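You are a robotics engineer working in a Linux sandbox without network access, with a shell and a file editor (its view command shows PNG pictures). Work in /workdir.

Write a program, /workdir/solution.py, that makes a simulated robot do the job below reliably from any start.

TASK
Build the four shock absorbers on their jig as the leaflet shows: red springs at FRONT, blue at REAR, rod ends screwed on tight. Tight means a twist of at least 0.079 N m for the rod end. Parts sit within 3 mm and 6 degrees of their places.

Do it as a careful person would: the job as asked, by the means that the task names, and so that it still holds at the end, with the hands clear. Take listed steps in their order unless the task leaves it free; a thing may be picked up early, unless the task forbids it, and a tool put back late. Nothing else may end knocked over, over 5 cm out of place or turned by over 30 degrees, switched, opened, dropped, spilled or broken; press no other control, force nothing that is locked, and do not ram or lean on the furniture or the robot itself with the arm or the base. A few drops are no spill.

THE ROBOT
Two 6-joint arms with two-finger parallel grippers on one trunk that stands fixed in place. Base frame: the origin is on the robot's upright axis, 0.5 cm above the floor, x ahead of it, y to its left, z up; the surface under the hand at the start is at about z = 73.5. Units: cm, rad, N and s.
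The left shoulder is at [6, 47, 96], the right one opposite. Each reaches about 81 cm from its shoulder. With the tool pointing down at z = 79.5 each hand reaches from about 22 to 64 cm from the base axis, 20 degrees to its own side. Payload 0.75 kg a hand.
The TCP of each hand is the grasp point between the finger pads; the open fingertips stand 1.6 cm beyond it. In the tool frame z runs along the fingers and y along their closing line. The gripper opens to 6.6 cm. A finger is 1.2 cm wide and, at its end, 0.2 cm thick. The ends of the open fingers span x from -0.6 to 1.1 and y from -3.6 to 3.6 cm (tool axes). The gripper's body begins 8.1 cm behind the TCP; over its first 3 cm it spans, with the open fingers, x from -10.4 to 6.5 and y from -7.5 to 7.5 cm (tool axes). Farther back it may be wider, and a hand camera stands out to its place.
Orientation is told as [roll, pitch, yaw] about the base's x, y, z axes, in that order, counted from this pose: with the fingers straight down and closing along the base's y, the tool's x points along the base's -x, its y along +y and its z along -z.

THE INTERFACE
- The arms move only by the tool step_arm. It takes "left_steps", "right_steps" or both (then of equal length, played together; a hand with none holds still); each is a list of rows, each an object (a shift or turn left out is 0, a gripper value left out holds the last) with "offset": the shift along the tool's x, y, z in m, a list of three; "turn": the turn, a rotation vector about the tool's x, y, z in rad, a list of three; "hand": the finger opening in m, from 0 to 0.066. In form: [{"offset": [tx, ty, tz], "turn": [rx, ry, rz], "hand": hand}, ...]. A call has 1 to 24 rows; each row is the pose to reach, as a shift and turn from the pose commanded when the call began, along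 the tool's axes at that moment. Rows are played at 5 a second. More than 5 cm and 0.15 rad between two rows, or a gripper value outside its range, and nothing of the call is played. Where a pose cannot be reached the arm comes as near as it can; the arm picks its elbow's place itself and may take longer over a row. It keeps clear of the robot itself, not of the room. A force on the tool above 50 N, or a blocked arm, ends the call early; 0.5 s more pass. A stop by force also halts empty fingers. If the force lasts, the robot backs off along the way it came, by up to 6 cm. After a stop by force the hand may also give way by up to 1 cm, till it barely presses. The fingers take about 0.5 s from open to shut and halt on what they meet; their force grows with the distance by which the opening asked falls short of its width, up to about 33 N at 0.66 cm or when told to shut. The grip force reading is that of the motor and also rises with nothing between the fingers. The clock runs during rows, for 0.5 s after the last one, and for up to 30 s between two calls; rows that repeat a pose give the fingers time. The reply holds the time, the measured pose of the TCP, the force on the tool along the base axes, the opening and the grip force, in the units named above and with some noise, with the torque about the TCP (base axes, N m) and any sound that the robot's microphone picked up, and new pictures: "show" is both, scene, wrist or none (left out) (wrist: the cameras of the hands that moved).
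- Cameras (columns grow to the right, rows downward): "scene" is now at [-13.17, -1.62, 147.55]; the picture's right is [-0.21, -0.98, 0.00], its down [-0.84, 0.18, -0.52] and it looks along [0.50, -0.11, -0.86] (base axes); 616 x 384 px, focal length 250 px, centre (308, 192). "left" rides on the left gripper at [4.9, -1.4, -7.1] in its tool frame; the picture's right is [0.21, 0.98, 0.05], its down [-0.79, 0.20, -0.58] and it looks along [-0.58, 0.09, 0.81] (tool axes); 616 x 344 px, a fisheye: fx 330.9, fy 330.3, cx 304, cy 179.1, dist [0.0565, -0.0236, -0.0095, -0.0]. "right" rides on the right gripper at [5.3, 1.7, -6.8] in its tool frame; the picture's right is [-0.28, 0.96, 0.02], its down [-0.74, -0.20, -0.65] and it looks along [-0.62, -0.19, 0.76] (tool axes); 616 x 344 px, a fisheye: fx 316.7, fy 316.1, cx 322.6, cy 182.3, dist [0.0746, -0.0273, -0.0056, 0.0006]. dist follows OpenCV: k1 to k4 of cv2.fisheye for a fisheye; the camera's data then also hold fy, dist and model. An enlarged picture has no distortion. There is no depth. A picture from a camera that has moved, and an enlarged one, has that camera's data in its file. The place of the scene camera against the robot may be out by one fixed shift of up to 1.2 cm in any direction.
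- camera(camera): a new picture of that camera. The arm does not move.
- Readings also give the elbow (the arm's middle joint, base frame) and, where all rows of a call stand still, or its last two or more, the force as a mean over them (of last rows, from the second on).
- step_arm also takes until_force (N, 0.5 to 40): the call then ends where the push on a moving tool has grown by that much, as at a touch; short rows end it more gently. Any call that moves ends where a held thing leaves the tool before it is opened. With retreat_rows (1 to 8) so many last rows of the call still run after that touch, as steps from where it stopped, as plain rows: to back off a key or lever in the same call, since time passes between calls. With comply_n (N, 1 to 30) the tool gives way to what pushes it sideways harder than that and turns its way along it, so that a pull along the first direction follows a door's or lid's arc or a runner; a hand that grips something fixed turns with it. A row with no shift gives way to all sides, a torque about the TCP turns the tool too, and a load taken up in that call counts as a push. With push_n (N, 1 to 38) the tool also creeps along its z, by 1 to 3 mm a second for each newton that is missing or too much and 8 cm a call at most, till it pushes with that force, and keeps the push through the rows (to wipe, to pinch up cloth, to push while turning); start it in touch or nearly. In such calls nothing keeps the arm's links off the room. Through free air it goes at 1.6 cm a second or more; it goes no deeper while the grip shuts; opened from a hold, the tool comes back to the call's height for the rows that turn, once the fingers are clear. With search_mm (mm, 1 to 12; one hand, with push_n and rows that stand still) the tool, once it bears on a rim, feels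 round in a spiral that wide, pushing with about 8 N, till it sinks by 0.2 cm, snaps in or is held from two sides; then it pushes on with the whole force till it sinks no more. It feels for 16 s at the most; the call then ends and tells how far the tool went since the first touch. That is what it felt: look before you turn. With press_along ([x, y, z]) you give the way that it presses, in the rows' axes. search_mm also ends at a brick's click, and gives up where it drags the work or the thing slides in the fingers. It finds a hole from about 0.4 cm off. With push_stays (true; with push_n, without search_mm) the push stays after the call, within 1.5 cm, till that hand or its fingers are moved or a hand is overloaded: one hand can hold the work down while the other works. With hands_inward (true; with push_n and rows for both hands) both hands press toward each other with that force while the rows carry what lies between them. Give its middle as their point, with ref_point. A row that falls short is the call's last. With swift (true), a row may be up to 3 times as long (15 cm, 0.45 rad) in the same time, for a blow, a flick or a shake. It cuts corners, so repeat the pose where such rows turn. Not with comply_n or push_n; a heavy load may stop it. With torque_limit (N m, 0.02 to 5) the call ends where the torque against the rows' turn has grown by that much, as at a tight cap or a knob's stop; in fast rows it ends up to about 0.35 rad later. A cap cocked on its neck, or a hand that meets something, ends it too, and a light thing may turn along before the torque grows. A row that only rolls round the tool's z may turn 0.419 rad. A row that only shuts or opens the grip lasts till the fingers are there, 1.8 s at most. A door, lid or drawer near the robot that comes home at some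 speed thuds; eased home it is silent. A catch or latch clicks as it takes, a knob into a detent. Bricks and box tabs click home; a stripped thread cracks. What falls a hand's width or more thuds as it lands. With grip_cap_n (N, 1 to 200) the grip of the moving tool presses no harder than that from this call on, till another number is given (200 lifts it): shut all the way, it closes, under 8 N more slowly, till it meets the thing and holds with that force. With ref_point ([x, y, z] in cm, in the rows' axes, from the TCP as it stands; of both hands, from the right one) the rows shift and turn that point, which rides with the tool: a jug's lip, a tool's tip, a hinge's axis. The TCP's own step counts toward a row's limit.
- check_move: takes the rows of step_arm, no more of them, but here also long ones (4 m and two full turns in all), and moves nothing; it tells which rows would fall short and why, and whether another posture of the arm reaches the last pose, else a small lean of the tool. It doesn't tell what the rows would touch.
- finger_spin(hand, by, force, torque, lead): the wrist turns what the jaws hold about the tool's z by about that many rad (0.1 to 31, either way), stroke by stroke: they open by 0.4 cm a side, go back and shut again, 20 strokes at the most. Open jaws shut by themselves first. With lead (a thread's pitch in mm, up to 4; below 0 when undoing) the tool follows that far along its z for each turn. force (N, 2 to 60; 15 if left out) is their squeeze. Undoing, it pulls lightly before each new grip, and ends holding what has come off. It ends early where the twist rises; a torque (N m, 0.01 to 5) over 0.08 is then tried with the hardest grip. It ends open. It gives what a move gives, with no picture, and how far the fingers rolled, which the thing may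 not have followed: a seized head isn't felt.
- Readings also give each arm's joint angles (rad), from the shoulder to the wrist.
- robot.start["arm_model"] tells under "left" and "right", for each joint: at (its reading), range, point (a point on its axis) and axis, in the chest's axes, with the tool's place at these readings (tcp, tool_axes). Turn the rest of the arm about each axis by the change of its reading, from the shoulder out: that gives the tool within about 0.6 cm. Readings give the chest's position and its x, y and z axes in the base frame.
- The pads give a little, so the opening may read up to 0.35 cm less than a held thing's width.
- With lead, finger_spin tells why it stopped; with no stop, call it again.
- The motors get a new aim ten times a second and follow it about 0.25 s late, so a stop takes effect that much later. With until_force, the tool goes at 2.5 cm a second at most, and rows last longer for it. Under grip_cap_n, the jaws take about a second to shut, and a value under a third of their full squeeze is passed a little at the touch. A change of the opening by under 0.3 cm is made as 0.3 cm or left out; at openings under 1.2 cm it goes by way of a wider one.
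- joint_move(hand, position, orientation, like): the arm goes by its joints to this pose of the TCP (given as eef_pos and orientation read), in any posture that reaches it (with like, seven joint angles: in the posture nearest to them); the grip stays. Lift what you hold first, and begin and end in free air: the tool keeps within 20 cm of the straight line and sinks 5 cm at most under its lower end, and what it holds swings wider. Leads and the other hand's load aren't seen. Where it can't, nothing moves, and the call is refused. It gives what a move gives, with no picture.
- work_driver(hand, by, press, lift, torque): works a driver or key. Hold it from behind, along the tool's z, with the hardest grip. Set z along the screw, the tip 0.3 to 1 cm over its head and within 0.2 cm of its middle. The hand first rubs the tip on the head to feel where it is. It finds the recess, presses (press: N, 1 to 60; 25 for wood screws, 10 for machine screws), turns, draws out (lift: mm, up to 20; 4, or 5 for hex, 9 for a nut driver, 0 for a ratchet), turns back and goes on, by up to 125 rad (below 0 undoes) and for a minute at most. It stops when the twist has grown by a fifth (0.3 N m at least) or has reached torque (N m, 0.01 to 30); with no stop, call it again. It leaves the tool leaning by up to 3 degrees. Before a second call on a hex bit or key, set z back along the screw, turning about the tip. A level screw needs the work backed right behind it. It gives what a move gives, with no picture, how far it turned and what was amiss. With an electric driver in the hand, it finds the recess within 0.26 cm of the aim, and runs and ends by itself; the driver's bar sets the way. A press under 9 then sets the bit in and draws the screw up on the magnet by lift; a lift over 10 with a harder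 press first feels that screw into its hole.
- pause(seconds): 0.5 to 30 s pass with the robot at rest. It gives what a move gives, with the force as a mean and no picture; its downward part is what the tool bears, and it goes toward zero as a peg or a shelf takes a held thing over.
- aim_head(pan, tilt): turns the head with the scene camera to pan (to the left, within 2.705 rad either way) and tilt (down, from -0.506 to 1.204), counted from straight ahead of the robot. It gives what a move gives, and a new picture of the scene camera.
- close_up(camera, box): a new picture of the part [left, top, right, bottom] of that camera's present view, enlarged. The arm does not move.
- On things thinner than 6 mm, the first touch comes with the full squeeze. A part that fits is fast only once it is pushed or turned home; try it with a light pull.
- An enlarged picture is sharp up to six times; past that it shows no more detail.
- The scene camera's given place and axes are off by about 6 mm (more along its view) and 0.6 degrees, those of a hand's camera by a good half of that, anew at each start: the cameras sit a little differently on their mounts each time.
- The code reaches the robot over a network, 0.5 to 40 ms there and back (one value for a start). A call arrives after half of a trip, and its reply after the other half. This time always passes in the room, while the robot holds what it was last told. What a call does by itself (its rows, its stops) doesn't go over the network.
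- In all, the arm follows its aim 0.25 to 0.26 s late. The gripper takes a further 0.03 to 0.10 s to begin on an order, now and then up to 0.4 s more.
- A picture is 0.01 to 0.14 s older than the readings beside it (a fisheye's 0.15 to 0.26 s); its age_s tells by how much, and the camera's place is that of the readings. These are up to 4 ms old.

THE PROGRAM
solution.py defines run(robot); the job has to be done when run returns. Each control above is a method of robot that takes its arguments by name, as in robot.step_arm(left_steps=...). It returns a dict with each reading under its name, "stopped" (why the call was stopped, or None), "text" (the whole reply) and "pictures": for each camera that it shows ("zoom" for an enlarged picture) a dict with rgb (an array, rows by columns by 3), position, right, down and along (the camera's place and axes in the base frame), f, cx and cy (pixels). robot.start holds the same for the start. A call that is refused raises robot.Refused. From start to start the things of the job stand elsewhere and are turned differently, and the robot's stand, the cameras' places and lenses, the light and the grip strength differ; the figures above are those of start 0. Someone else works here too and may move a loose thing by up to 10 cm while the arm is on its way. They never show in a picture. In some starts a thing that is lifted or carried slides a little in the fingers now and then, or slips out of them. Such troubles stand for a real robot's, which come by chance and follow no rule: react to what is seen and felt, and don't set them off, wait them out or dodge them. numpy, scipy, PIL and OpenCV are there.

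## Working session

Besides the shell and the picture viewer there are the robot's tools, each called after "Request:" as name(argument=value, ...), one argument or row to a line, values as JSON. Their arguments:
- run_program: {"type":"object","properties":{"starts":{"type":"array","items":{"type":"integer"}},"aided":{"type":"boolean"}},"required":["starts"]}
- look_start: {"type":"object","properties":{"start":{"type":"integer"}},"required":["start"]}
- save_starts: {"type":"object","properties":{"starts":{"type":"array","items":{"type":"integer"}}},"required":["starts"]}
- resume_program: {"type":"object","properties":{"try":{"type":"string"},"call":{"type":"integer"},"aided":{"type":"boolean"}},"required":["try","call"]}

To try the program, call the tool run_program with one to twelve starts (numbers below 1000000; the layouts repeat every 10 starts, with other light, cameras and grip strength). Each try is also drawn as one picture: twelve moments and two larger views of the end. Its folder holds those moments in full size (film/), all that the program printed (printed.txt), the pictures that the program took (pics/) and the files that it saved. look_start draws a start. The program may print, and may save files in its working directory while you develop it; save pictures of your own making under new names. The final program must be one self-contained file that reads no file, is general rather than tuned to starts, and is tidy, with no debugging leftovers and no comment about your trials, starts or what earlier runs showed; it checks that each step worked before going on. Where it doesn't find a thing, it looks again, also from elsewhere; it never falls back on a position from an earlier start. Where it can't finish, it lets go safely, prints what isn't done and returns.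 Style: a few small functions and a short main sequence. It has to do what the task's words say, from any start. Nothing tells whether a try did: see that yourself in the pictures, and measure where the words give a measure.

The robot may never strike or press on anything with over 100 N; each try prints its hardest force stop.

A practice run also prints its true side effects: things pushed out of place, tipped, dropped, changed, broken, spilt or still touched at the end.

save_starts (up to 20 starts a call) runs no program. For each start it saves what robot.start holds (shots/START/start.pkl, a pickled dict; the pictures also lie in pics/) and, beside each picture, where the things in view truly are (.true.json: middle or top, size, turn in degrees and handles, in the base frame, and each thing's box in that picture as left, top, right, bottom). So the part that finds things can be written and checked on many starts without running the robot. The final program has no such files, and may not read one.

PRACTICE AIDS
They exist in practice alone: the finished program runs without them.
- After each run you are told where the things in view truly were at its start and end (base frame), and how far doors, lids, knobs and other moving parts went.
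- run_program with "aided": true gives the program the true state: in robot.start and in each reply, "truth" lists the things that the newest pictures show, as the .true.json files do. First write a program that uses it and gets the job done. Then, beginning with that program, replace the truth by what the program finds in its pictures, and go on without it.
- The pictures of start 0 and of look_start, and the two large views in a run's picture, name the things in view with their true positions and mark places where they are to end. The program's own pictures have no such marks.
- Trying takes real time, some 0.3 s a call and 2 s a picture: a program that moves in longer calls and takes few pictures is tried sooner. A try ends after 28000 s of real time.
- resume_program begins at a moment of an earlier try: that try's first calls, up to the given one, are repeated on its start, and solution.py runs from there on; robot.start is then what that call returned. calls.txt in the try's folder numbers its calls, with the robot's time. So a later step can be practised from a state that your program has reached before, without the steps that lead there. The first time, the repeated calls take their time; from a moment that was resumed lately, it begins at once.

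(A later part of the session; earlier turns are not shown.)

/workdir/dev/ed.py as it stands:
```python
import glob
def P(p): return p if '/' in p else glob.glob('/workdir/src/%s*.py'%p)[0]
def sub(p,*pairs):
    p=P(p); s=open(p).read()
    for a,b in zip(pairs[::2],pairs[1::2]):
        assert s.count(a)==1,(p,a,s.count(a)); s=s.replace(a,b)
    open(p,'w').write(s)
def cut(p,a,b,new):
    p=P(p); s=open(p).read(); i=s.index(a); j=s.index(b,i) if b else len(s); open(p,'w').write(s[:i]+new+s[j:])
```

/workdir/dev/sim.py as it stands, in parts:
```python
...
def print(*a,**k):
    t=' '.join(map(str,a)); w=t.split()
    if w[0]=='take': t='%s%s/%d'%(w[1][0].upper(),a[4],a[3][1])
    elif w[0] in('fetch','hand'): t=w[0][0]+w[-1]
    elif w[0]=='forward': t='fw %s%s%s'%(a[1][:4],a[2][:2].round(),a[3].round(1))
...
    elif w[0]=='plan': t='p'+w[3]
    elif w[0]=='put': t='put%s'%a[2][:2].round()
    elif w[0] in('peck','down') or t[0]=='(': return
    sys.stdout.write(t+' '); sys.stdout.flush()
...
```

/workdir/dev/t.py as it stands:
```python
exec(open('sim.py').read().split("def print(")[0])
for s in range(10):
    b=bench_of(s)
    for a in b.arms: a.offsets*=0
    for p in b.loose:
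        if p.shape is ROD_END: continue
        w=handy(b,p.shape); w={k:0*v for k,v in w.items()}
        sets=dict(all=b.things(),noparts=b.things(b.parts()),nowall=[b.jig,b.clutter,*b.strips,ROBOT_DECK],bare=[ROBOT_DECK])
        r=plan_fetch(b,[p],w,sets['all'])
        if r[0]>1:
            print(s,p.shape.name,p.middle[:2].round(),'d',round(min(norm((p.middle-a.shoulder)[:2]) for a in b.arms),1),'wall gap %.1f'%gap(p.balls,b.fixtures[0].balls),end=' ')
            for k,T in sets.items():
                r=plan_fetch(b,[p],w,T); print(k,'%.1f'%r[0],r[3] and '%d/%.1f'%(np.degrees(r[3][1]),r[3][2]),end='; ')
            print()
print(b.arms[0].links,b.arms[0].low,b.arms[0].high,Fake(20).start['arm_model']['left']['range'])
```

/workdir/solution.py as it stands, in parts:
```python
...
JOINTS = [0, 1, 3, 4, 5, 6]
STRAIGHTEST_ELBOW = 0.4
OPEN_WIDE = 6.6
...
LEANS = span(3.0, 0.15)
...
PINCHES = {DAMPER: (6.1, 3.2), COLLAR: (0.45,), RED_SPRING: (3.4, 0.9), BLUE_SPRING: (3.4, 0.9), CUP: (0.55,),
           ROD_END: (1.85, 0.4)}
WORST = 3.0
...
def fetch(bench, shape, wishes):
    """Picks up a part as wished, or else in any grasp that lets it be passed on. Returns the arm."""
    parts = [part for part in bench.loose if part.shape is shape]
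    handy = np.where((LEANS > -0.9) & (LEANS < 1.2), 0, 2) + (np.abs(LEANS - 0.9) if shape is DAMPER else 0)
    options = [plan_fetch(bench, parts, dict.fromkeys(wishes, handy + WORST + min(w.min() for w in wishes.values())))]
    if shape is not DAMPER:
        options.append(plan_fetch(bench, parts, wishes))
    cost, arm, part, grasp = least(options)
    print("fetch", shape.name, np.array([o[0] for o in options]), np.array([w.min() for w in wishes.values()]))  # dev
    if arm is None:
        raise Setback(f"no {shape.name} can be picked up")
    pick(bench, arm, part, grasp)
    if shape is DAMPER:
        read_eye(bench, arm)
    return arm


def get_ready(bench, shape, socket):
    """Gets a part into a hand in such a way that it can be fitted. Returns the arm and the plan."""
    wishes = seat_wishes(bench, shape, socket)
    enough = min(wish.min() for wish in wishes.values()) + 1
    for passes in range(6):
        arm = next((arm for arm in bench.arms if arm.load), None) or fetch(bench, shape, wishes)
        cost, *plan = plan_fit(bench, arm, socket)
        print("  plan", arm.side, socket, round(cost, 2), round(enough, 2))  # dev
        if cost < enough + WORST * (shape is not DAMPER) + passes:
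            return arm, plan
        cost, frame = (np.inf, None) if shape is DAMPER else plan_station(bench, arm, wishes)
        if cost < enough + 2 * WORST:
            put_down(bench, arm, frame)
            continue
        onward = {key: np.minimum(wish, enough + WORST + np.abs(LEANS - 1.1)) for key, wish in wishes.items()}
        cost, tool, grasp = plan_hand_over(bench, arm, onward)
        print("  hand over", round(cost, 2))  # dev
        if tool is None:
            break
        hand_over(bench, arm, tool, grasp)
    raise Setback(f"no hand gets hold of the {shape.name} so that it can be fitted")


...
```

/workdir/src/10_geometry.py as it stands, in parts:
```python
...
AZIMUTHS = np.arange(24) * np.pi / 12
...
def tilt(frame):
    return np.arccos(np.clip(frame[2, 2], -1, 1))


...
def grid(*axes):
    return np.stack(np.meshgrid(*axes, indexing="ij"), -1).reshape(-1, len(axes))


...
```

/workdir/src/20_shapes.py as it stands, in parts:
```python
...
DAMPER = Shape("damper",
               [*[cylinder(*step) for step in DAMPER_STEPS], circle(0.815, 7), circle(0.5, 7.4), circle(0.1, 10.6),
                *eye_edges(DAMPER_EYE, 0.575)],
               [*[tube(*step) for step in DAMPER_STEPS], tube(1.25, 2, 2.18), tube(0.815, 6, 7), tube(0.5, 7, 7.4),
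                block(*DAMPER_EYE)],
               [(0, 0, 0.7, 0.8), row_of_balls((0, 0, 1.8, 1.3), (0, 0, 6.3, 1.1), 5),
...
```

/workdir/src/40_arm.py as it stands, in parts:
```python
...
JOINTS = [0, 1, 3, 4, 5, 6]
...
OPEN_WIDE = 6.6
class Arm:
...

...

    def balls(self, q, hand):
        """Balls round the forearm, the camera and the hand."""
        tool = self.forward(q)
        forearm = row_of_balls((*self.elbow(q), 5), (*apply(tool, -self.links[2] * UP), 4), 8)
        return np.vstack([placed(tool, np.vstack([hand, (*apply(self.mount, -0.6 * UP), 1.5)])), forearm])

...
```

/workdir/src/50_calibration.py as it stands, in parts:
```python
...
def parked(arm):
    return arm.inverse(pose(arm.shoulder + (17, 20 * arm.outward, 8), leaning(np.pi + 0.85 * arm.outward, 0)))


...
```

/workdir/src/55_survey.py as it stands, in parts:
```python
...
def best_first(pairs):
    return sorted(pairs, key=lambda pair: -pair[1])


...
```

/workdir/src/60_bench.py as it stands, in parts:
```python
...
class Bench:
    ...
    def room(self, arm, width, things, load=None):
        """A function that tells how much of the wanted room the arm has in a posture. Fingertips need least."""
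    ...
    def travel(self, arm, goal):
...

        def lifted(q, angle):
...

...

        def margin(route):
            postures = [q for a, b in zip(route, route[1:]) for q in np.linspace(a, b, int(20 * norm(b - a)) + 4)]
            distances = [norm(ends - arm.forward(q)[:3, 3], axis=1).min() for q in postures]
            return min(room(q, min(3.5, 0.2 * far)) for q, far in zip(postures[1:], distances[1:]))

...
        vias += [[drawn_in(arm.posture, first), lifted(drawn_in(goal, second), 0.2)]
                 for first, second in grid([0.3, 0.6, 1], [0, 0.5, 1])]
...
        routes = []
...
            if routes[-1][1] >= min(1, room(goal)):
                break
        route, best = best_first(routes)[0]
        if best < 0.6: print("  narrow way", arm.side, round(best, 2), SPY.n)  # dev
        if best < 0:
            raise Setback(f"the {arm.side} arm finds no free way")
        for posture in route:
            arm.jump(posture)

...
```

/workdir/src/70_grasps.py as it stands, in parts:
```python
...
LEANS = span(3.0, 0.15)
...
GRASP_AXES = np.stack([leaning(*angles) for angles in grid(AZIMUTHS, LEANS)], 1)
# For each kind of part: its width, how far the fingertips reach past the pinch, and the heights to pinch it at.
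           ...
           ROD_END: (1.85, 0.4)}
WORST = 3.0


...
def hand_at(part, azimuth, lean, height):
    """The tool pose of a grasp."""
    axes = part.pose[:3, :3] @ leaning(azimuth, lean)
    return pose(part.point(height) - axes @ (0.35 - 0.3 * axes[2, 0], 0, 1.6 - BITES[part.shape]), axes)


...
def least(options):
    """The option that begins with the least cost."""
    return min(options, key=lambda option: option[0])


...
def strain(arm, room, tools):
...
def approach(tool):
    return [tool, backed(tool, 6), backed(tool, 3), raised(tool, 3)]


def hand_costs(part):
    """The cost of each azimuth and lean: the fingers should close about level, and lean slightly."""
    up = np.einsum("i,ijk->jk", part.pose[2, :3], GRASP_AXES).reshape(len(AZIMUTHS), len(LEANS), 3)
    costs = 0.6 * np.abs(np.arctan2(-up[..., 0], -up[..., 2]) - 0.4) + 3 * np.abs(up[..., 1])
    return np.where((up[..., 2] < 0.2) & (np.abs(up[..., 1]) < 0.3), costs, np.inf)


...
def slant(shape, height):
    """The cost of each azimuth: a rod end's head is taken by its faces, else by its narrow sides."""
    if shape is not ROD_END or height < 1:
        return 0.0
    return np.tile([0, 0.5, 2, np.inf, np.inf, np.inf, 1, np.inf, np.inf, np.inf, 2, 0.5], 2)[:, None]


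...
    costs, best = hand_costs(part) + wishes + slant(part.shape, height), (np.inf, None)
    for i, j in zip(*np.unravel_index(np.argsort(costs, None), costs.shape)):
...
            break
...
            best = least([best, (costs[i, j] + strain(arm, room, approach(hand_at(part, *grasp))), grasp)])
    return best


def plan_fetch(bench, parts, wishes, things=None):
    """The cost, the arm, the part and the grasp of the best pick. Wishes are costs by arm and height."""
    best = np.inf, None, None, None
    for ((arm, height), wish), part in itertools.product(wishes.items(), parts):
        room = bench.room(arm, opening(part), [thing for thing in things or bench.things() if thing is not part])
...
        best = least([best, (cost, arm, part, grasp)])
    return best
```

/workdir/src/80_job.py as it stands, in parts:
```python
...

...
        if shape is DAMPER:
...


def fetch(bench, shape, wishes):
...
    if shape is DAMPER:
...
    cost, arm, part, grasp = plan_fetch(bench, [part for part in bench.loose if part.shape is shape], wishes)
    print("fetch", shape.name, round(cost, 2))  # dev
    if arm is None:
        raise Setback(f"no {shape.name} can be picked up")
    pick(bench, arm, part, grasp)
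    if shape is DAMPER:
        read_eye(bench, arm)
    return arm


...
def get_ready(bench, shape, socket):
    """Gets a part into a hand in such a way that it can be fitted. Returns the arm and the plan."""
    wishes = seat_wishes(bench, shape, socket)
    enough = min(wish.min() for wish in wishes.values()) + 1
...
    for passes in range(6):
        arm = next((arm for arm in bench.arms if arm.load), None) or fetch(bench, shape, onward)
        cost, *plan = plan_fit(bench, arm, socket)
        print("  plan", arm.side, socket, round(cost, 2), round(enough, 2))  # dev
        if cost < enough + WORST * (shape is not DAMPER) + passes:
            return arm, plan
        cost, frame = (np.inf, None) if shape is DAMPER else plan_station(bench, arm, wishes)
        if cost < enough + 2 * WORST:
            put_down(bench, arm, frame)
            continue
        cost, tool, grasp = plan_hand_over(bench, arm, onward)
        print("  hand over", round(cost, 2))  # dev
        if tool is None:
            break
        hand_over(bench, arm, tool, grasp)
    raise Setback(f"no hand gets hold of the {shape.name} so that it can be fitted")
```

```bash
cd /workdir/dev && python3 - <<'EOF'
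from ed import *
sub('40','STRAIGHTEST_ELBOW = 0.4','STRAIGHTEST_ELBOW = 0.2')
cut('70','def plan_pick','def plan_fetch','''def plan_pick(arm, room, part, height, wishes, limit, offsets=((0, 0),)):
    """The cost and the grasp for taking a part, if any is cheaper than the limit. Offsets refine the angles."""
    costs, best = hand_costs(part) + wishes + slant(part.shape, height), (np.inf, None)
    for i, j in zip(*np.unravel_index(np.argsort(costs, None), costs.shape)):
        if costs[i, j] + 0.05 > min(best[0], limit) or norm(part.middle - arm.shoulder) > sum(arm.links) + 1:
            break
        for turn, lean in offsets:
            grasp = AZIMUTHS[i] + turn, LEANS[j] + lean, height
            best = least([best, (costs[i, j] + strain(arm, room, approach(hand_at(part, *grasp))), grasp)])
    return best


''')
sub('70','''        cost, grasp = plan_pick(arm, room, part, height, wish, best[0])
''','''        awkward = norm(part.middle - arm.shoulder) > 70 or tilt(part.pose) > 0.5
        cost, grasp = plan_pick(arm, room, part, height, wish, best[0], FINE_OFFSETS[:6 if awkward else 1])
''','''WORST = 3.0
''','''WORST = 3.0
''','''GRASP_AXES =''','''FINE_OFFSETS = grid([0, np.pi / 24], [0, 0.05, -0.05])
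GRASP_AXES =''')
cut('60','        routes = []','        if best < 0.6','''        lifts = sorted(itertools.product((0, 0.12, 0.25, 0.45), repeat=2), key=sum)
        vias = [[lifted(q, angle) for q, angle in zip((arm.posture, goal), angles) if angle] for angles in lifts]
        vias += [[drawn_in(arm.posture, angle), lifted(drawn_in(goal, other), 0.2)]
                 for angle, other in grid([0.3, 0.6, 1], [0, 0.5, 1])]
        vias += [[np.r_[parked(arm)[0] * share + q[0] * (1 - share), lifted(q, angle)[1:]] for q in (arm.posture, goal)]
                 for share, angle in grid([0.2, 0.5], [0.1, 0.3])]
        routes = []
        for via in vias:
            routes.append(([*via, goal], margin([arm.posture, *via, goal])))
            if routes[-1][1] >= min(1, room(goal)):
                break
        route, best = best_first(routes)[0]
''')
cut('60','        def lifted','        def margin','''        def lifted(q, angle):
            return arm.limited(q + angle * np.array([0, -1, 0, 0, np.cos(q[3]), 0]))

        def drawn_in(q, angle):
            return arm.limited(q + angle * np.array([0, -0.9, 1, 0, 0, 0]))

''')
sub('60','drawn_in(goal, other), 0.2)]\n                 for angle, other in','drawn_in(goal, second), 0.2)]\n                 for first, second in','drawn_in(arm.posture, angle)','drawn_in(arm.posture, first)')
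sub('40','''    def balls(self, q, hand):''','''    def limited(self, q):
        return np.clip(q, self.low + self.offsets, self.high + self.offsets)

    def balls(self, q, hand):''')
sub('80','''        wishes = {key: np.minimum(wish, 0.7 * key[1] + np.abs(LEANS - 1)).mean(0) for key, wish in wishes.items()}
    else:
        detours = handy(bench, shape, 1.5 + min(wish.min() for wish in wishes.values()))
        wishes = {key: np.minimum(wish, detours[key]) for key, wish in wishes.items()}
''','''        wishes = {key: wish.mean(0) for key, wish in wishes.items()}
''','''    """Picks up a part as wished, or else in any grasp that lets it be passed on. Returns the arm."""''','''    """Picks up the part that best meets the wishes and returns the arm. A damper's eye is hidden until then."""''',
'''        onward = {key: np.minimum(wish, enough + WORST + np.abs(LEANS - 1.1)) for key, wish in wishes.items()}
''','','''    for passes in range(6):''','''    onward = {key: np.minimum(wishes[key], enough + 1 + detour) for key, detour in handy(bench, shape).items()}
    for passes in range(6):''','or fetch(bench, shape, wishes)','or fetch(bench, shape, onward)')
cut('80','def handy','def fetch','''def handy(bench, shape):
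    """Wishes for a grasp that only has to let the part be put down, or the damper be passed on."""
    def wish(height):
        if shape is DAMPER:
            return np.abs(LEANS - 0.8) if height > 5 else 6.0 * (LEANS < 1)
        return 3.0 * (np.abs(LEANS - 0.05) > 0.9 + 0.05 * height)
    return {(arm, height): wish(height) for arm in bench.arms for height in PINCHES[shape]}


''')
sub('./sim.py',"    elif w[0]=='plan'","    elif w[0]=='tight': t='T%d'%round(a[1])\n    elif w[0]=='plan'")
EOF
export OMP_NUM_THREADS=1; timeout 500 python3 t.py | head -n -1; (timeout 520 python3 sim.py 0 1 2 3 4 > o1.txt 2>&1 &  timeout 520 python3 sim.py 5 6 7 8 9 > o2.txt 2>&1; wait); cat o1.txt o2.txt | sed -E 's/f0\.[0-9]+ [LR][0-9.]+\/[0-9]+ p0\.[0-9]+ \|/./g' | cut -c1-500
```

```text
0 red spring [66. 10.] d 70.5 wall gap 9.4 all 1.8 45/3.4; noparts 1.5 48/3.4; nowall 1.5 48/3.4; bare 1.5 63/3.4; 
0 red spring [65.  3.] d 73.8 wall gap 9.3 all inf None; noparts inf None; nowall inf None; bare inf None; 
0 cup [63. -8.] d 69.3 wall gap 9.8 all 2.2 48/0.6; noparts 2.1 45/0.6; nowall 2.1 45/0.6; bare 2.1 45/0.6; 
1 red spring [62.  2.] d 72.4 wall gap 15.3 all 4.4 54/3.4; noparts 4.4 54/3.4; nowall 4.4 54/3.4; bare 3.8 65/3.4; 
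1 cup [ 72. -21.] d 71.2 wall gap 5.4 all 5.9 51/0.6; noparts 5.9 51/0.6; nowall 5.9 51/0.6; bare 5.9 51/0.6; 
1 collar [65. -8.] d 71.0 wall gap 12.5 all 6.4 48/0.5; noparts 6.4 48/0.5; nowall 6.4 48/0.5; bare 5.0 48/0.5; 
1 collar [65.  7.] d 71.4 wall gap 12.8 all inf None; noparts 7.7 51/0.5; nowall 7.7 51/0.5; bare 7.7 51/0.5; 
3 blue spring [62.  5.] d 69.9 wall gap 10.0 all 2.2 -40/3.4; noparts 0.9 45/3.4; nowall 0.9 45/3.4; bare 0.9 63/3.4; 
3 collar [ 65. -11.] d 69.4 wall gap 6.0 all 1.6 45/0.5; noparts 1.6 45/0.5; nowall 1.6 45/0.5; bare 1.6 45/0.5; 
4 red spring [60. -0.] d 71.2 wall gap 13.1 all 1.4 54/3.4; noparts 1.4 54/3.4; nowall 1.4 54/3.4; bare 1.4 65/3.4; 
4 red spring [68. 10.] d 71.8 wall gap 5.8 all 2.3 51/3.4; noparts 2.1 65/3.4; nowall 2.1 65/3.4; bare 2.1 65/3.4; 
5 blue spring [63. -5.] d 71.1 wall gap 7.8 all 2.6 51/3.4; noparts 2.6 51/3.4; nowall 2.6 51/3.4; bare 2.4 63/3.4; 
6 blue spring [67.  8.] d 72.3 wall gap 12.2 all inf None; noparts 11.7 60/3.4; nowall 11.7 60/3.4; bare 11.4 60/3.4; 
6 cup [62. -7.] d 69.0 wall gap 16.3 all 2.9 42/0.6; noparts 2.9 42/0.6; nowall 2.9 42/0.6; bare 1.7 45/0.6; 
6 cup [61.  6.] d 68.6 wall gap 17.7 all 9.0 42/0.6; noparts 9.0 42/0.6; nowall 9.0 42/0.6; bare 1.3 45/0.6; 
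7 red spring [58. -1.] d 70.0 wall gap 14.0 all 1.1 60/3.4; noparts 1.0 63/3.4; nowall 1.0 63/3.4; bare 1.0 63/3.4; 
7 blue spring [63. -3.] d 72.0 wall gap 9.7 all 12.3 63/3.4; noparts 5.0 63/3.4; nowall 5.0 63/3.4; bare 4.8 63/3.4; 
8 blue spring [67.  2.] d 75.3 wall gap 10.0 all inf None; noparts inf None; nowall inf None; bare inf None; 
8 collar [62. -7.] d 69.2 wall gap 12.8 all 1.2 42/0.5; noparts 1.2 42/0.5; nowall 1.2 42/0.5; bare 1.1 45/0.5; 
9 red spring [72. 18.] d 71.8 wall gap 0.7 all inf None; noparts inf None; nowall 4.8 63/3.4; bare 4.8 63/3.4; 

===== 0 
damper fw blue[60. -4.][11.8  0.6  0.6] R3.4/46 put[34.  0.] fw cup[ 55. -10.][inf  0.  0.] R0.55/26 put[30.  4.] f1.14 L6.3/34 p0.12 | f2.05 L6.3/43 p0.12 | . f2.29 L6.3/43 pinf h0.99 R2.9/60 p0.12 | 
collar . . f1.37 R0.45/43 p1.16 | . 
red spring f1.87 L3.4/49 p0.16 | finf FAIL no red spring can be picked up fetch | . f2.15 L3.4/34 pinf put[34.  0.] . 
cup . . . f3.63 R0.55/43 p0.03 | 
rod end f0.07 R1.85/26 p0.18 R1.85/34 T105 | f0.13 R1.85/17 p0.06 R1.85/17 T150 | f2.63 R0.4/-46 pinf put[26.  0.] f0.06 L1.85/26 p0.12 L1.85/17 T135 | f5.04 R0.4/120 pinf h3.39 L1.85/-43 pinf put[34.  0.] f0.06 R1.85/26 p0.0 R1.85/0 T180 | t 1681 cpu 61 
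===== 1 
damper fw red [62.  2.][inf 4.6 4.6] L3.4/54 put[34.  0.] fw coll[65. -8.][inf 6.1 6.1] R0.45/49 put[30. -4.] fw coll[65.  7.][inf 8.1 inf] f1.17 R6.3/46 p0.12 | fw coll[65.  7.][inf 8.1 inf] . fw coll[65.  7.][inf 8.1 inf] f1.12 L6.3/34 pinf h1.68 R2.9/60 p0.4 | fw coll[65.  7.][inf 8.1 inf] f1.12 R6.3/54 p0.12 | 
collar . . f1.08 R0.45/43 p0.86 | finf FAIL no collar can be picked up fetch | 
red spring . . f2.07 L3.4/26 pinf put[34.  0.] . f2.06 L3.4/26 pinf put[34.  0.] . 
cup . . . f6.22   narrow way right 0.21 0 R0.55/52 p0.03 | 
rod end f0.25 R1.85/34 p0.21   narrow way left 0.52 0 R1.85/34 T90 | f0.06 R1.85/26 p0.12 R1.85/34 T135 | f2.16 R1.85/26 pinf put[34.  0.] f0.24 L1.85/34 p0.21 L1.85/34 T90 | f5.04 R0.4/120 pinf h3.39 L1.85/-43 pinf put[34.  0.] f0.06 R1.85/26 p0.03 R1.85/0 T180 | t 1755 cpu 39 
===== 2 
damper fw red [56. -4.][inf 0.1 0.1] R3.4/34 put[34.  0.] fw rod [ 40. -30.][inf 4.3 4.3] R1.85/-49 put[26.  0.] . . f0.87 L6.3/34 p1.13 h2.18 R2.9/60 p0.65 | f2.29 L6.3/43 pinf h1.01 R2.9/60 p0.12 | 
collar . . . . 
red spring . . f2.06 L3.4/26 pinf put[34.  0.] . f2.06 L3.4/26 pinf put[34.  0.] . 
cup . . . . 
rod end f0.07 R1.85/26 p0.09 R1.85/34 T150 | f0.12 R1.85/17 p0.0 R1.85/0 T180 | f3.29 R0.4/-46 pinf put[34. -4.] f0.06 L1.85/26 p0.18 L1.85/34 T120 | f4.88 R0.4/54 pinf h12.2 L0.4/-172 pinf h1.97 R1.85/-26 p0.17   watch [0.8 0.3 8. ] R1.85/0 T180 | t 1699 cpu 94 
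===== 3 
damper . . . f2.29 L6.3/43 pinf h1.09 R2.9/60 p0.12 | 
collar . . f1.44 R0.45/43 p0.97 | f1.84 R0.45/46 p0.16 | 
red spring . . . f2.9 L3.4/46 p6.71 put[34.  0.] . 
cup . . . . 
rod end f0.08 R1.85/26 p0.18 L1.85/34 T120 | f0.08 R1.85/26 p0.09 R1.85/17 T150 | f3.35 R0.4/-46 pinf put[34.  4.] f0.06 L1.85/26 p0.06 L1.85/17 T165 | f2.24 R1.85/97 p1.04 R1.85/0 T180 | t 1575 cpu 55 
===== 4 
damper fw red [60. -0.][inf 1.4 1.4] R3.4/60 put[34.  0.] fw cup[59. -9.][inf 0.1 0.1] R0.55/34 put[30. -4.] f1.23 L6.3/43 p0.12 | f2.23 L6.3/52 p0.36 | . f2.29 L6.3/43 pinf h0.99 R2.9/60 p0.12 | 
collar . . f1.07 R0.45/43 p0.86 | . 
red spring . f2.6 L3.4/63 p0.03 | f1.12 L3.4/60 p0.57 | f3.01 L3.4/57 pinf put[34.  0.] . 
cup . . . . 
rod end f0.06 R1.85/26 p0.21 R1.85/34 T120 | f0.06 R1.85/26 p0.06 R1.85/17 T165 | f4.0 R1.85/60 p3.21   narrow way right -1.14 0 FAIL the right arm finds no free way park | f2.22 R1.85/97 p1.69   narrow way left -1.96 0 FAIL the left arm finds no free way park | t 1238 cpu 47 
===== 5 
damper fw blue[63. -5.][inf 2.3 2.3] R3.4/49 put[34.  0.] fw coll[ 62. -13.][2.1 0.1 0.1] R0.45/34 put[30. -4.] f0.9 R6.3/34 p1.01 | f1.6 R6.3/54 p0.16   watch [ 0.8  0.3 40. ] | . f1.71 R6.3/52 p0.12 | 
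collar . . . . 
red spring . . . f2.06 L3.4/26 pinf put[34.  0.] . 
cup . . . . 
rod end f0.07 R1.85/26 p0.18 R1.85/34 T120 | f0.07 R1.85/26 p0.06 R1.85/17 T165 | f0.47 R1.85/43 p0.28   narrow way right 0.28 0 L1.85/34 T120 | f2.29 R1.85/95 p0.14   narrow way left -1.67 0 FAIL the left arm finds no free way park | t 1415 cpu 30 
===== 6 
damper fw blue[67.  8.][inf 13. inf] fw cup[62. -7.][inf 2.9 2.9] R0.55/43 put[34.  0.] fw cup[61.  6.][inf 9.3 9.3] L0.55/43 put[30. -4.] f1.14 L6.3/34 p0.12 | fw blue[67.  8.][inf 13. inf] f2.08 L6.3/43 p0.18 | fw blue[67.  8.][inf 13. inf] . fw blue[67.  8.][inf 13. inf] f2.29 L6.3/43 pinf h1.68 R2.9/60 p0.12 | 
collar f2.27 R0.45/26 pinf put[30.  4.] . . f2.18 R0.45/26 pinf put[30.  4.] . . 
red spring . . . finf FAIL no blue spring can be picked up fetch | 
cup . . . . 
rod end f2.07 R1.85/26 pinf put[34.  0.] f0.06 L1.85/26 p0.21 L1.85/34 T90 | f1.14 R1.85/43 p0.46   narrow way left -0.94 0 FAIL the left arm finds no free way park | f2.37 R0.4/-46 pinf put[30. -4.] f0.06 L1.85/26 p0.12 L1.85/17 T135 | f2.22 R1.85/89 p0.67   narrow way left -2.07 0 FAIL the left arm finds no free way park | t 1304 cpu 55 
===== 7 
damper fw blue[63. -3.][ inf  4.3 11.3] R3.4/63 put[30.  0.] f0.08 R6.3/26 p0.0   watch [ 0.8  0.  16. ] | . . . 
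collar . . . . 
red spring f2.06 L3.4/26 pinf put[34. -8.] . f2.71 R3.4/40 p0.11 | . . 
cup . . . . 
rod end f2.03 R1.85/60 p0.04   narrow way left -2.02 0 FAIL the left arm finds no free way park | f2.5 R1.85/66 p0.1   narrow way left -1.76 0 FAIL the left arm finds no free way park | f3.02 R1.85/-57 p0.37 FAIL cannot reach turn_about | f3.52 R0.4/54 pinf h11.3 L0.4/-172 pinf h1.97 R1.85/-34 p0.18   watch [ 0.8  0.  16. ] R1.85/0 T180 | t 1000 cpu 50 
===== 8 
damper fw blue[60. -2.][inf 0.9 0.9] R3.4/49 put[34.  0.] fw cup[ 57. -11.][inf  0.  0.] R0.55/26 put[30.  4.] fw coll[62. -7.][inf 1.2 1.2] R0.45/43 put[34.  8.] f1.49 L6.3/43 pinf h0.93 R2.9/60 p0.12 | f1.7 R6.3/54 p0.12 | . f2.29 L6.3/43 pinf h1.09 R2.9/60 p0.12 | 
collar . . . . 
red spring . . . finf FAIL no blue spring can be picked up fetch | 
cup . . . . 
rod end f0.07 R1.85/26 p0.15 R1.85/34 T120 | f0.13 R1.85/17 p0.03 R1.85/0 T180 | f2.91 R0.4/54 pinf h9.22 L0.4/172 pinf h2.7 R1.85/34 p0.29 L1.85/34 T105 | f2.03 R1.85/86 p0.12   narrow way left -2.05 0 FAIL the left arm finds no free way park | t 1448 cpu 70 
===== 9 
damper fw blue[57.  7.][inf 0.1 0.1] L3.4/34 put[34.  0.] . f1.74 L6.3/34 pinf h1.18 R2.9/60 p0.12 | . f2.29 L6.3/43 pinf h0.99 R2.9/60 p0.12 | 
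collar . . f2.18 R0.45/26 pinf put[30. -4.] . . 
red spring . finf FAIL no red spring can be picked up fetch | . f2.06 L3.4/26 pinf put[34.  0.] . 
cup . . f1.52 R0.55/52 p0.63 | . 
rod end f0.43 R1.85/43 p0.22   narrow way right -0.13 0 FAIL the right arm finds no free way park | f0.08 R1.85/26 p0.15 R1.85/34 T120 | f2.37 R0.4/-46 pinf put[34.  0.] f0.06 L1.85/26 p0.06 L1.85/0 T180 | f5.04 R0.4/117 pinf h3.41 L1.85/-34 pinf put[34.  0.] f0.06 R1.85/26 p0.06 R1.85/0 T180 | t 1510 cpu 56 
```

```bash
cd /workdir; ls; wc -l src/*; cat mk.sh; cat src/10_geometry.py src/20_shapes.py
```

```text
dev
mk.sh
pics
runs
shots
solution.py
src
start0
  105 src/10_geometry.py
  167 src/20_shapes.py
  139 src/30_vision.py
  236 src/40_arm.py
  115 src/50_calibration.py
  178 src/55_survey.py
  123 src/60_bench.py
  117 src/70_grasps.py
  153 src/75_handling.py
  215 src/78_fitting.py
   77 src/80_job.py
 1625 total
#!/bin/sh
cd /workdir && cat src/[0-8]*.py dev/spy.py "$@" > solution.py
"""Builds four shock absorbers on their jig with two soft arms, guided by the cameras.

Lengths are in cm, angles in rad, poses are 4 x 4 matrices in the base frame.
"""
import itertools

import cv2
import numpy as np
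from numpy.linalg import inv, norm
from scipy.ndimage import binary_erosion, binary_fill_holes
from scipy.optimize import least_squares
from scipy.spatial.distance import cdist
from scipy.spatial.transform import Rotation


class Setback(Exception):
    """A step did not work."""


# ---------------------------------------------------------------- geometry

UP = np.array([0.0, 0.0, 1.0])
AZIMUTHS = np.arange(24) * np.pi / 12
FINGERS_DOWN = np.diag([-1.0, 1.0, -1.0])


def pose(position=(0, 0, 0), rotation=None):
    result = np.eye(4)
    result[:3, 3] = position
    if rotation is not None:
        result[:3, :3] = rotation
    return result


def rot(vector):
    return cv2.Rodrigues(np.asarray(vector, float))[0]


def rotvec(matrix):
    return Rotation.from_matrix(matrix[:3, :3]).as_rotvec()


def rot_y(angle):
    return rot([0, angle, 0])


def rot_z(angle):
    return rot([0, 0, angle])


def unit(vectors):
    return vectors / (norm(vectors, axis=-1, keepdims=True) + 1e-12)


def wrap(angle, period=2 * np.pi):
    return (angle + period / 2) % period - period / 2


def heading(vector):
    return np.arctan2(vector[1], vector[0])


def tilt(frame):
    return np.arccos(np.clip(frame[2, 2], -1, 1))


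def swing(start, end):
    """The least turn that takes one direction into the other."""
    axis = np.cross(start, end)
    return unit(axis) * np.arctan2(norm(axis), np.dot(start, end))


def apply(frame, points):
    return np.asarray(points, float) @ frame[:3, :3].T + frame[:3, 3]


def moved(frame, shift=(0, 0, 0), turn=(0, 0, 0), about=None):
    """The frame turned about a point (its origin by default) and shifted, along the base axes."""
    about = frame[:3, 3] if about is None else about
    rotation = rot(turn)
    return pose(about - rotation @ about + shift, rotation) @ frame


def raised(frame, height):
    return pose(height * UP) @ frame


def grid(*axes):
    return np.stack(np.meshgrid(*axes, indexing="ij"), -1).reshape(-1, len(axes))


def span(half, step):
    count = int(np.ceil(half / step))
    return np.arange(-count, count + 1) * step


def placed(frame, balls):
    """Balls are rows of a centre and a radius."""
    return np.c_[apply(frame, balls[:, :3]), balls[:, 3]]


def gap(balls, others):
    return (cdist(balls[:, :3], others[:, :3]) - balls[:, 3:] - others[:, 3]).min(initial=np.inf)


# ---------------------------------------------------------------- shapes
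# An edge sample is a point, a tangent and the signed radius by which the edge is rounded.

def line(start, end, count, radius=0.0):
    start, end = np.array(start, float), np.array(end, float)
    points = np.linspace(start, end, count + 2)[1:-1]
    return np.vstack([np.c_[points, np.tile([*unit(end - start), side], (count, 1))]
                      for side in {radius, -radius}])


def circle(radius, height):
    angles = np.linspace(0, 2 * np.pi, int(12 + 26 * radius), endpoint=False)
    cos, sin, zero = np.cos(angles), np.sin(angles), 0 * angles
    return np.c_[radius * cos, radius * sin, zero + height, -sin, cos, zero, zero]


def cylinder(radius, low, high):
    sides = line(low * UP, high * UP, int(2 + 5 * (high - low)), radius)
    return np.vstack([circle(radius, low), circle(radius, high), sides])


def rectangle(xs, ys, height):
    corners = np.array([(xs[i], ys[j], height) for i, j in ((0, 0), (1, 0), (1, 1), (0, 1), (0, 0))])
    return np.vstack([line(a, b, int(1.5 * norm(b - a)) + 3) for a, b in zip(corners, corners[1:])])


def block_edges(half, centre, radius=0.0):
    corners = grid(*[[radius - h, h - radius] for h in half]) + centre
    return np.vstack([line(a, b, int(1.5 * norm(b - a)) + 4, radius)
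                      for a, b in itertools.combinations(corners, 2) if np.count_nonzero(a != b) == 1])


def block(half, centre, radius=0.0):
    """Inside test of a rounded block."""
    core = np.array(half) - radius - 0.01
    return lambda p: norm(np.maximum(np.abs(p - centre) - core, 0), axis=-1) <= radius


def tube(radius, low, high, bore=-1.0):
    """Inside test of a tube on the z axis."""
    def inside(p):
        distance = np.hypot(p[..., 0], p[..., 1])
        return (distance > bore + 0.02) & (distance < radius - 0.02) & (p[..., 2] > low) & (p[..., 2] < high)
    return inside


def row_of_balls(start, end, count):
    return np.linspace(start, end, count)


class Shape:
    """Edges to look for, solids that hide edges, and balls to keep clear of."""

    def __init__(self, name, edges, solids, balls):
        self.name, self.edges, self.solids, self.balls = name, np.vstack(edges), solids, np.vstack(balls)
        self.height = self.edges[:, 2].max()


class Thing:
    """A shape at a pose and scale."""

    def __init__(self, shape, frame, scale):
        self.shape, self.pose, self.scale = shape, frame, scale

    def at(self, frame):
        return Thing(self.shape, frame, self.scale)

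    def point(self, height):
        return apply(self.pose, height * self.scale * UP)

    @property
    def middle(self):
        return self.point(self.shape.height / 2)

    @property
    def balls(self):
        return placed(self.pose, self.shape.balls * self.scale)

    def contains(self, points):
        local = apply(inv(self.pose), points) / self.scale
        return np.any([inside(local) for inside in self.shape.solids], axis=0)


def obstacle(balls):
    return Thing(Shape("obstacle", [np.zeros(7)], [], [np.reshape(balls, (-1, 4))]), pose(), 1.0)


def fingers_shape(width):
    """The fingertips in the tool frame, with balls round the whole hand."""
    edges, balls = [], [row_of_balls((x, -6, -10, 2.5), (x, 6, -10, 2.5), 5) for x in (-1.5, 1.5)]
    balls += [row_of_balls((0, 0, -14, 4.5), (0, 0, -20, 4.5), 3), (-8, -1.5, -13, 3.6), (-8, 1.5, -13, 3.6)]
    for side in (1, -1):
        tip, back, window = ((np.array(points) + (0, width / 2, 0)) * (1, side, 1) for points in (
            [(-0.156, -0.01, 1.6), (0.85, -0.01, 1.6), (0.85, 0.16, 1.6), (-0.156, 0.16, 1.6)],
            [(-1.2, 0.281, -1.4), (1.435, 0.281, -1.4), (1.45, 1.44, -1.4), (-1.3, 1.44, -1.4)],
            [(0.24, 0.164, -0.19), (-0.185, 0.281, -1.4), (0.47, 0.281, -1.4)]))
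        edges += [line(a, b, 20) for a, b in zip(tip, back)] + [line(tip[0], tip[1], 14), line(tip[1], tip[2], 3)]
        edges += [line(window[0], corner, 10) for corner in window[1:]]
        for depth in (0.1, 0.45, 0.9, 1.5, 2.3, 3.3, 4.6, 6.2, 8.0):
            radius, flare = min(0.09 + 0.17 * depth, 1.2), min(depth, 6.2)
            y = side * (width / 2 + 0.07 * flare + radius)
            balls.append(row_of_balls((radius - 0.2 - 0.4 * flare, y, 1.6 - depth, radius),
                                      (0.88 + 0.28 * flare - radius, y, 1.6 - depth, radius), 3))

    def inside(p):
        x, y, depth = p[..., 0], np.abs(p[..., 1]) - width / 2, 1.6 - p[..., 2]
        return ((depth > 0) & (depth < 7) & (y > 0.02 + 0.097 * depth) & (y < 0.13 + 0.427 * depth)
                & (x > -0.13 - 0.348 * depth) & (x < 0.82 + 0.195 * depth))
    return Shape("fingers", edges, [inside], balls)


def spring_shape(name):
    ends = [(0, 0.545), (5.305, 5.85)]
    edges = [circle(radius, height) for radius in (1.25, 1.095) for height in np.ravel(ends)]
    edges += [line(low * UP, high * UP, 4, 1.29) for low, high in ends]
    return Shape(name, edges, [tube(1.25, *end, 1.095) for end in ends],
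                 [row_of_balls((0, 0, 0.8, 1.45), (0, 0, 5, 1.45), 4)])


def eye_edges(block_size, ring_height):
    """Edges of a flat eye with a metal ring on each face."""
    rings = [circle(radius, side * (block_size[0][1] + 0.005)) for radius in (0.34, 0.14) for side in (1, -1)]
    return block_edges(*block_size), np.vstack(rings)[:, [0, 2, 1, 3, 5, 4, 6]] + np.eye(7)[2] * ring_height


PLATE_THICKNESS, SOCKET_HEIGHT = 0.58, 1.3
PLATE = ((4.2, 14.99, PLATE_THICKNESS / 2), (-0.04, 0, -PLATE_THICKNESS / 2))
SOCKET_PLACES = np.array([(0, y, 0) for y in (10.5, 3.5, -3.5, -10.5)])
SOCKET_BLOCKS = [((1.15, 1.45, SOCKET_HEIGHT / 2), place + SOCKET_HEIGHT / 2 * UP) for place in SOCKET_PLACES]
SOCKET = Shape("socket", [block_edges(SOCKET_BLOCKS[0][0], SOCKET_HEIGHT / 2 * UP)], [tube(1, 0, 1)], [(0, 0, 0.3, 1.9)])
JIG = Shape("jig",
            [block_edges(*PLATE), rectangle((-3.59, -2), (1.8, 12.2), 0), rectangle((-3.59, -2), (-12.2, -1.8), 0),
             *[block_edges(*socket) for socket in SOCKET_BLOCKS],
             *[rectangle((-0.42, 0.42), (y - 0.75, y + 0.75), 1.14) for _, y, _ in SOCKET_PLACES]],
            [block(*PLATE), *[block(half - 0.08 * UP, centre - 0.08 * UP) for half, centre in SOCKET_BLOCKS]],
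            [*[(*edge[:3], 0.45) for edge in rectangle((-3.9, 3.9), (-14.7, 14.7), -0.3)],
             *[(0, y, 0.3, 1.9) for _, y, _ in SOCKET_PLACES]])

STRIP_HEIGHT, STAND_FLOOR = 0.97, 0.62
BOARD = ((9.12, 2.47, STRIP_HEIGHT / 2), STRIP_HEIGHT / 2 * UP)
PEG_PLACES = np.array([(x, 0, STRIP_HEIGHT) for x in (-6.92, -2.31, 2.31, 6.92)])
STRIP = Shape("peg strip", [block_edges(*BOARD), *[line(peg, peg + 0.5 * UP, 4, 0.17) for peg in PEG_PLACES]],
              [block(*BOARD)],
              [*[(*edge[:3], 0.45) for edge in rectangle((-8.7, 8.7), (-2.05, 2.05), 0.3)],
               *[(*peg + 0.3 * UP, 0.2) for peg in PEG_PLACES]])

COLLAR = Shape("collar", [cylinder(1.43, 0, 0.9), circle(1.075, 0.9), circle(1.015, 0.84), circle(1.015, 0.06)],
               [tube(1.43, 0, 0.9, 1.06)], [(0, 0, 0.1, 1.5)])
CUP_STEPS = [(1.07, 0, 0.35), (1.4, 0.35, 0.85), (0.7, 0.85, 1.15)]
CUP = Shape("cup", [*[cylinder(*step) for step in CUP_STEPS], circle(0.233, 1.15)],
            [tube(*step) for step in CUP_STEPS], [(0, 0, 0.1, 1.5)])
RED_SPRING, BLUE_SPRING = spring_shape("red spring"), spring_shape("blue spring")

ROD_HEAD, DAMPER_EYE = ((0.675, 0.346, 0.69), 1.7 * UP, 0.23), ((0.69, 0.37, 0.8), 0.8 * UP, 0.19)
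ROD_END = Shape("rod end", [cylinder(0.52, 0, 1.02), circle(0.3, 0), *eye_edges(ROD_HEAD, 1.71)],
                [tube(0.52, 0, 1.02), block(*ROD_HEAD)], [(0, 0, 0.55, 0.7), (0, 0, 1.75, 0.8)])

DAMPER_STEPS = [(1.3, 1.19, 2.14), (1, 2.19, 6.81), (0.595, 7, 7.3), (0.187, 7.4, 9.8), (0.187, 9.8, 10.52)]
DAMPER = Shape("damper",
               [*[cylinder(*step) for step in DAMPER_STEPS], circle(0.815, 7), circle(0.5, 7.4), circle(0.1, 10.6),
                *eye_edges(DAMPER_EYE, 0.575)],
               [*[tube(*step) for step in DAMPER_STEPS], tube(1.25, 2, 2.18), tube(0.815, 6, 7), tube(0.5, 7, 7.4),
                block(*DAMPER_EYE)],
               [(0, 0, 0.7, 0.8), row_of_balls((0, 0, 1.8, 1.3), (0, 0, 6.3, 1.1), 5),
                row_of_balls((0, 0, 7.5, 0.3), (0, 0, 10.4, 0.3), 6)])
```

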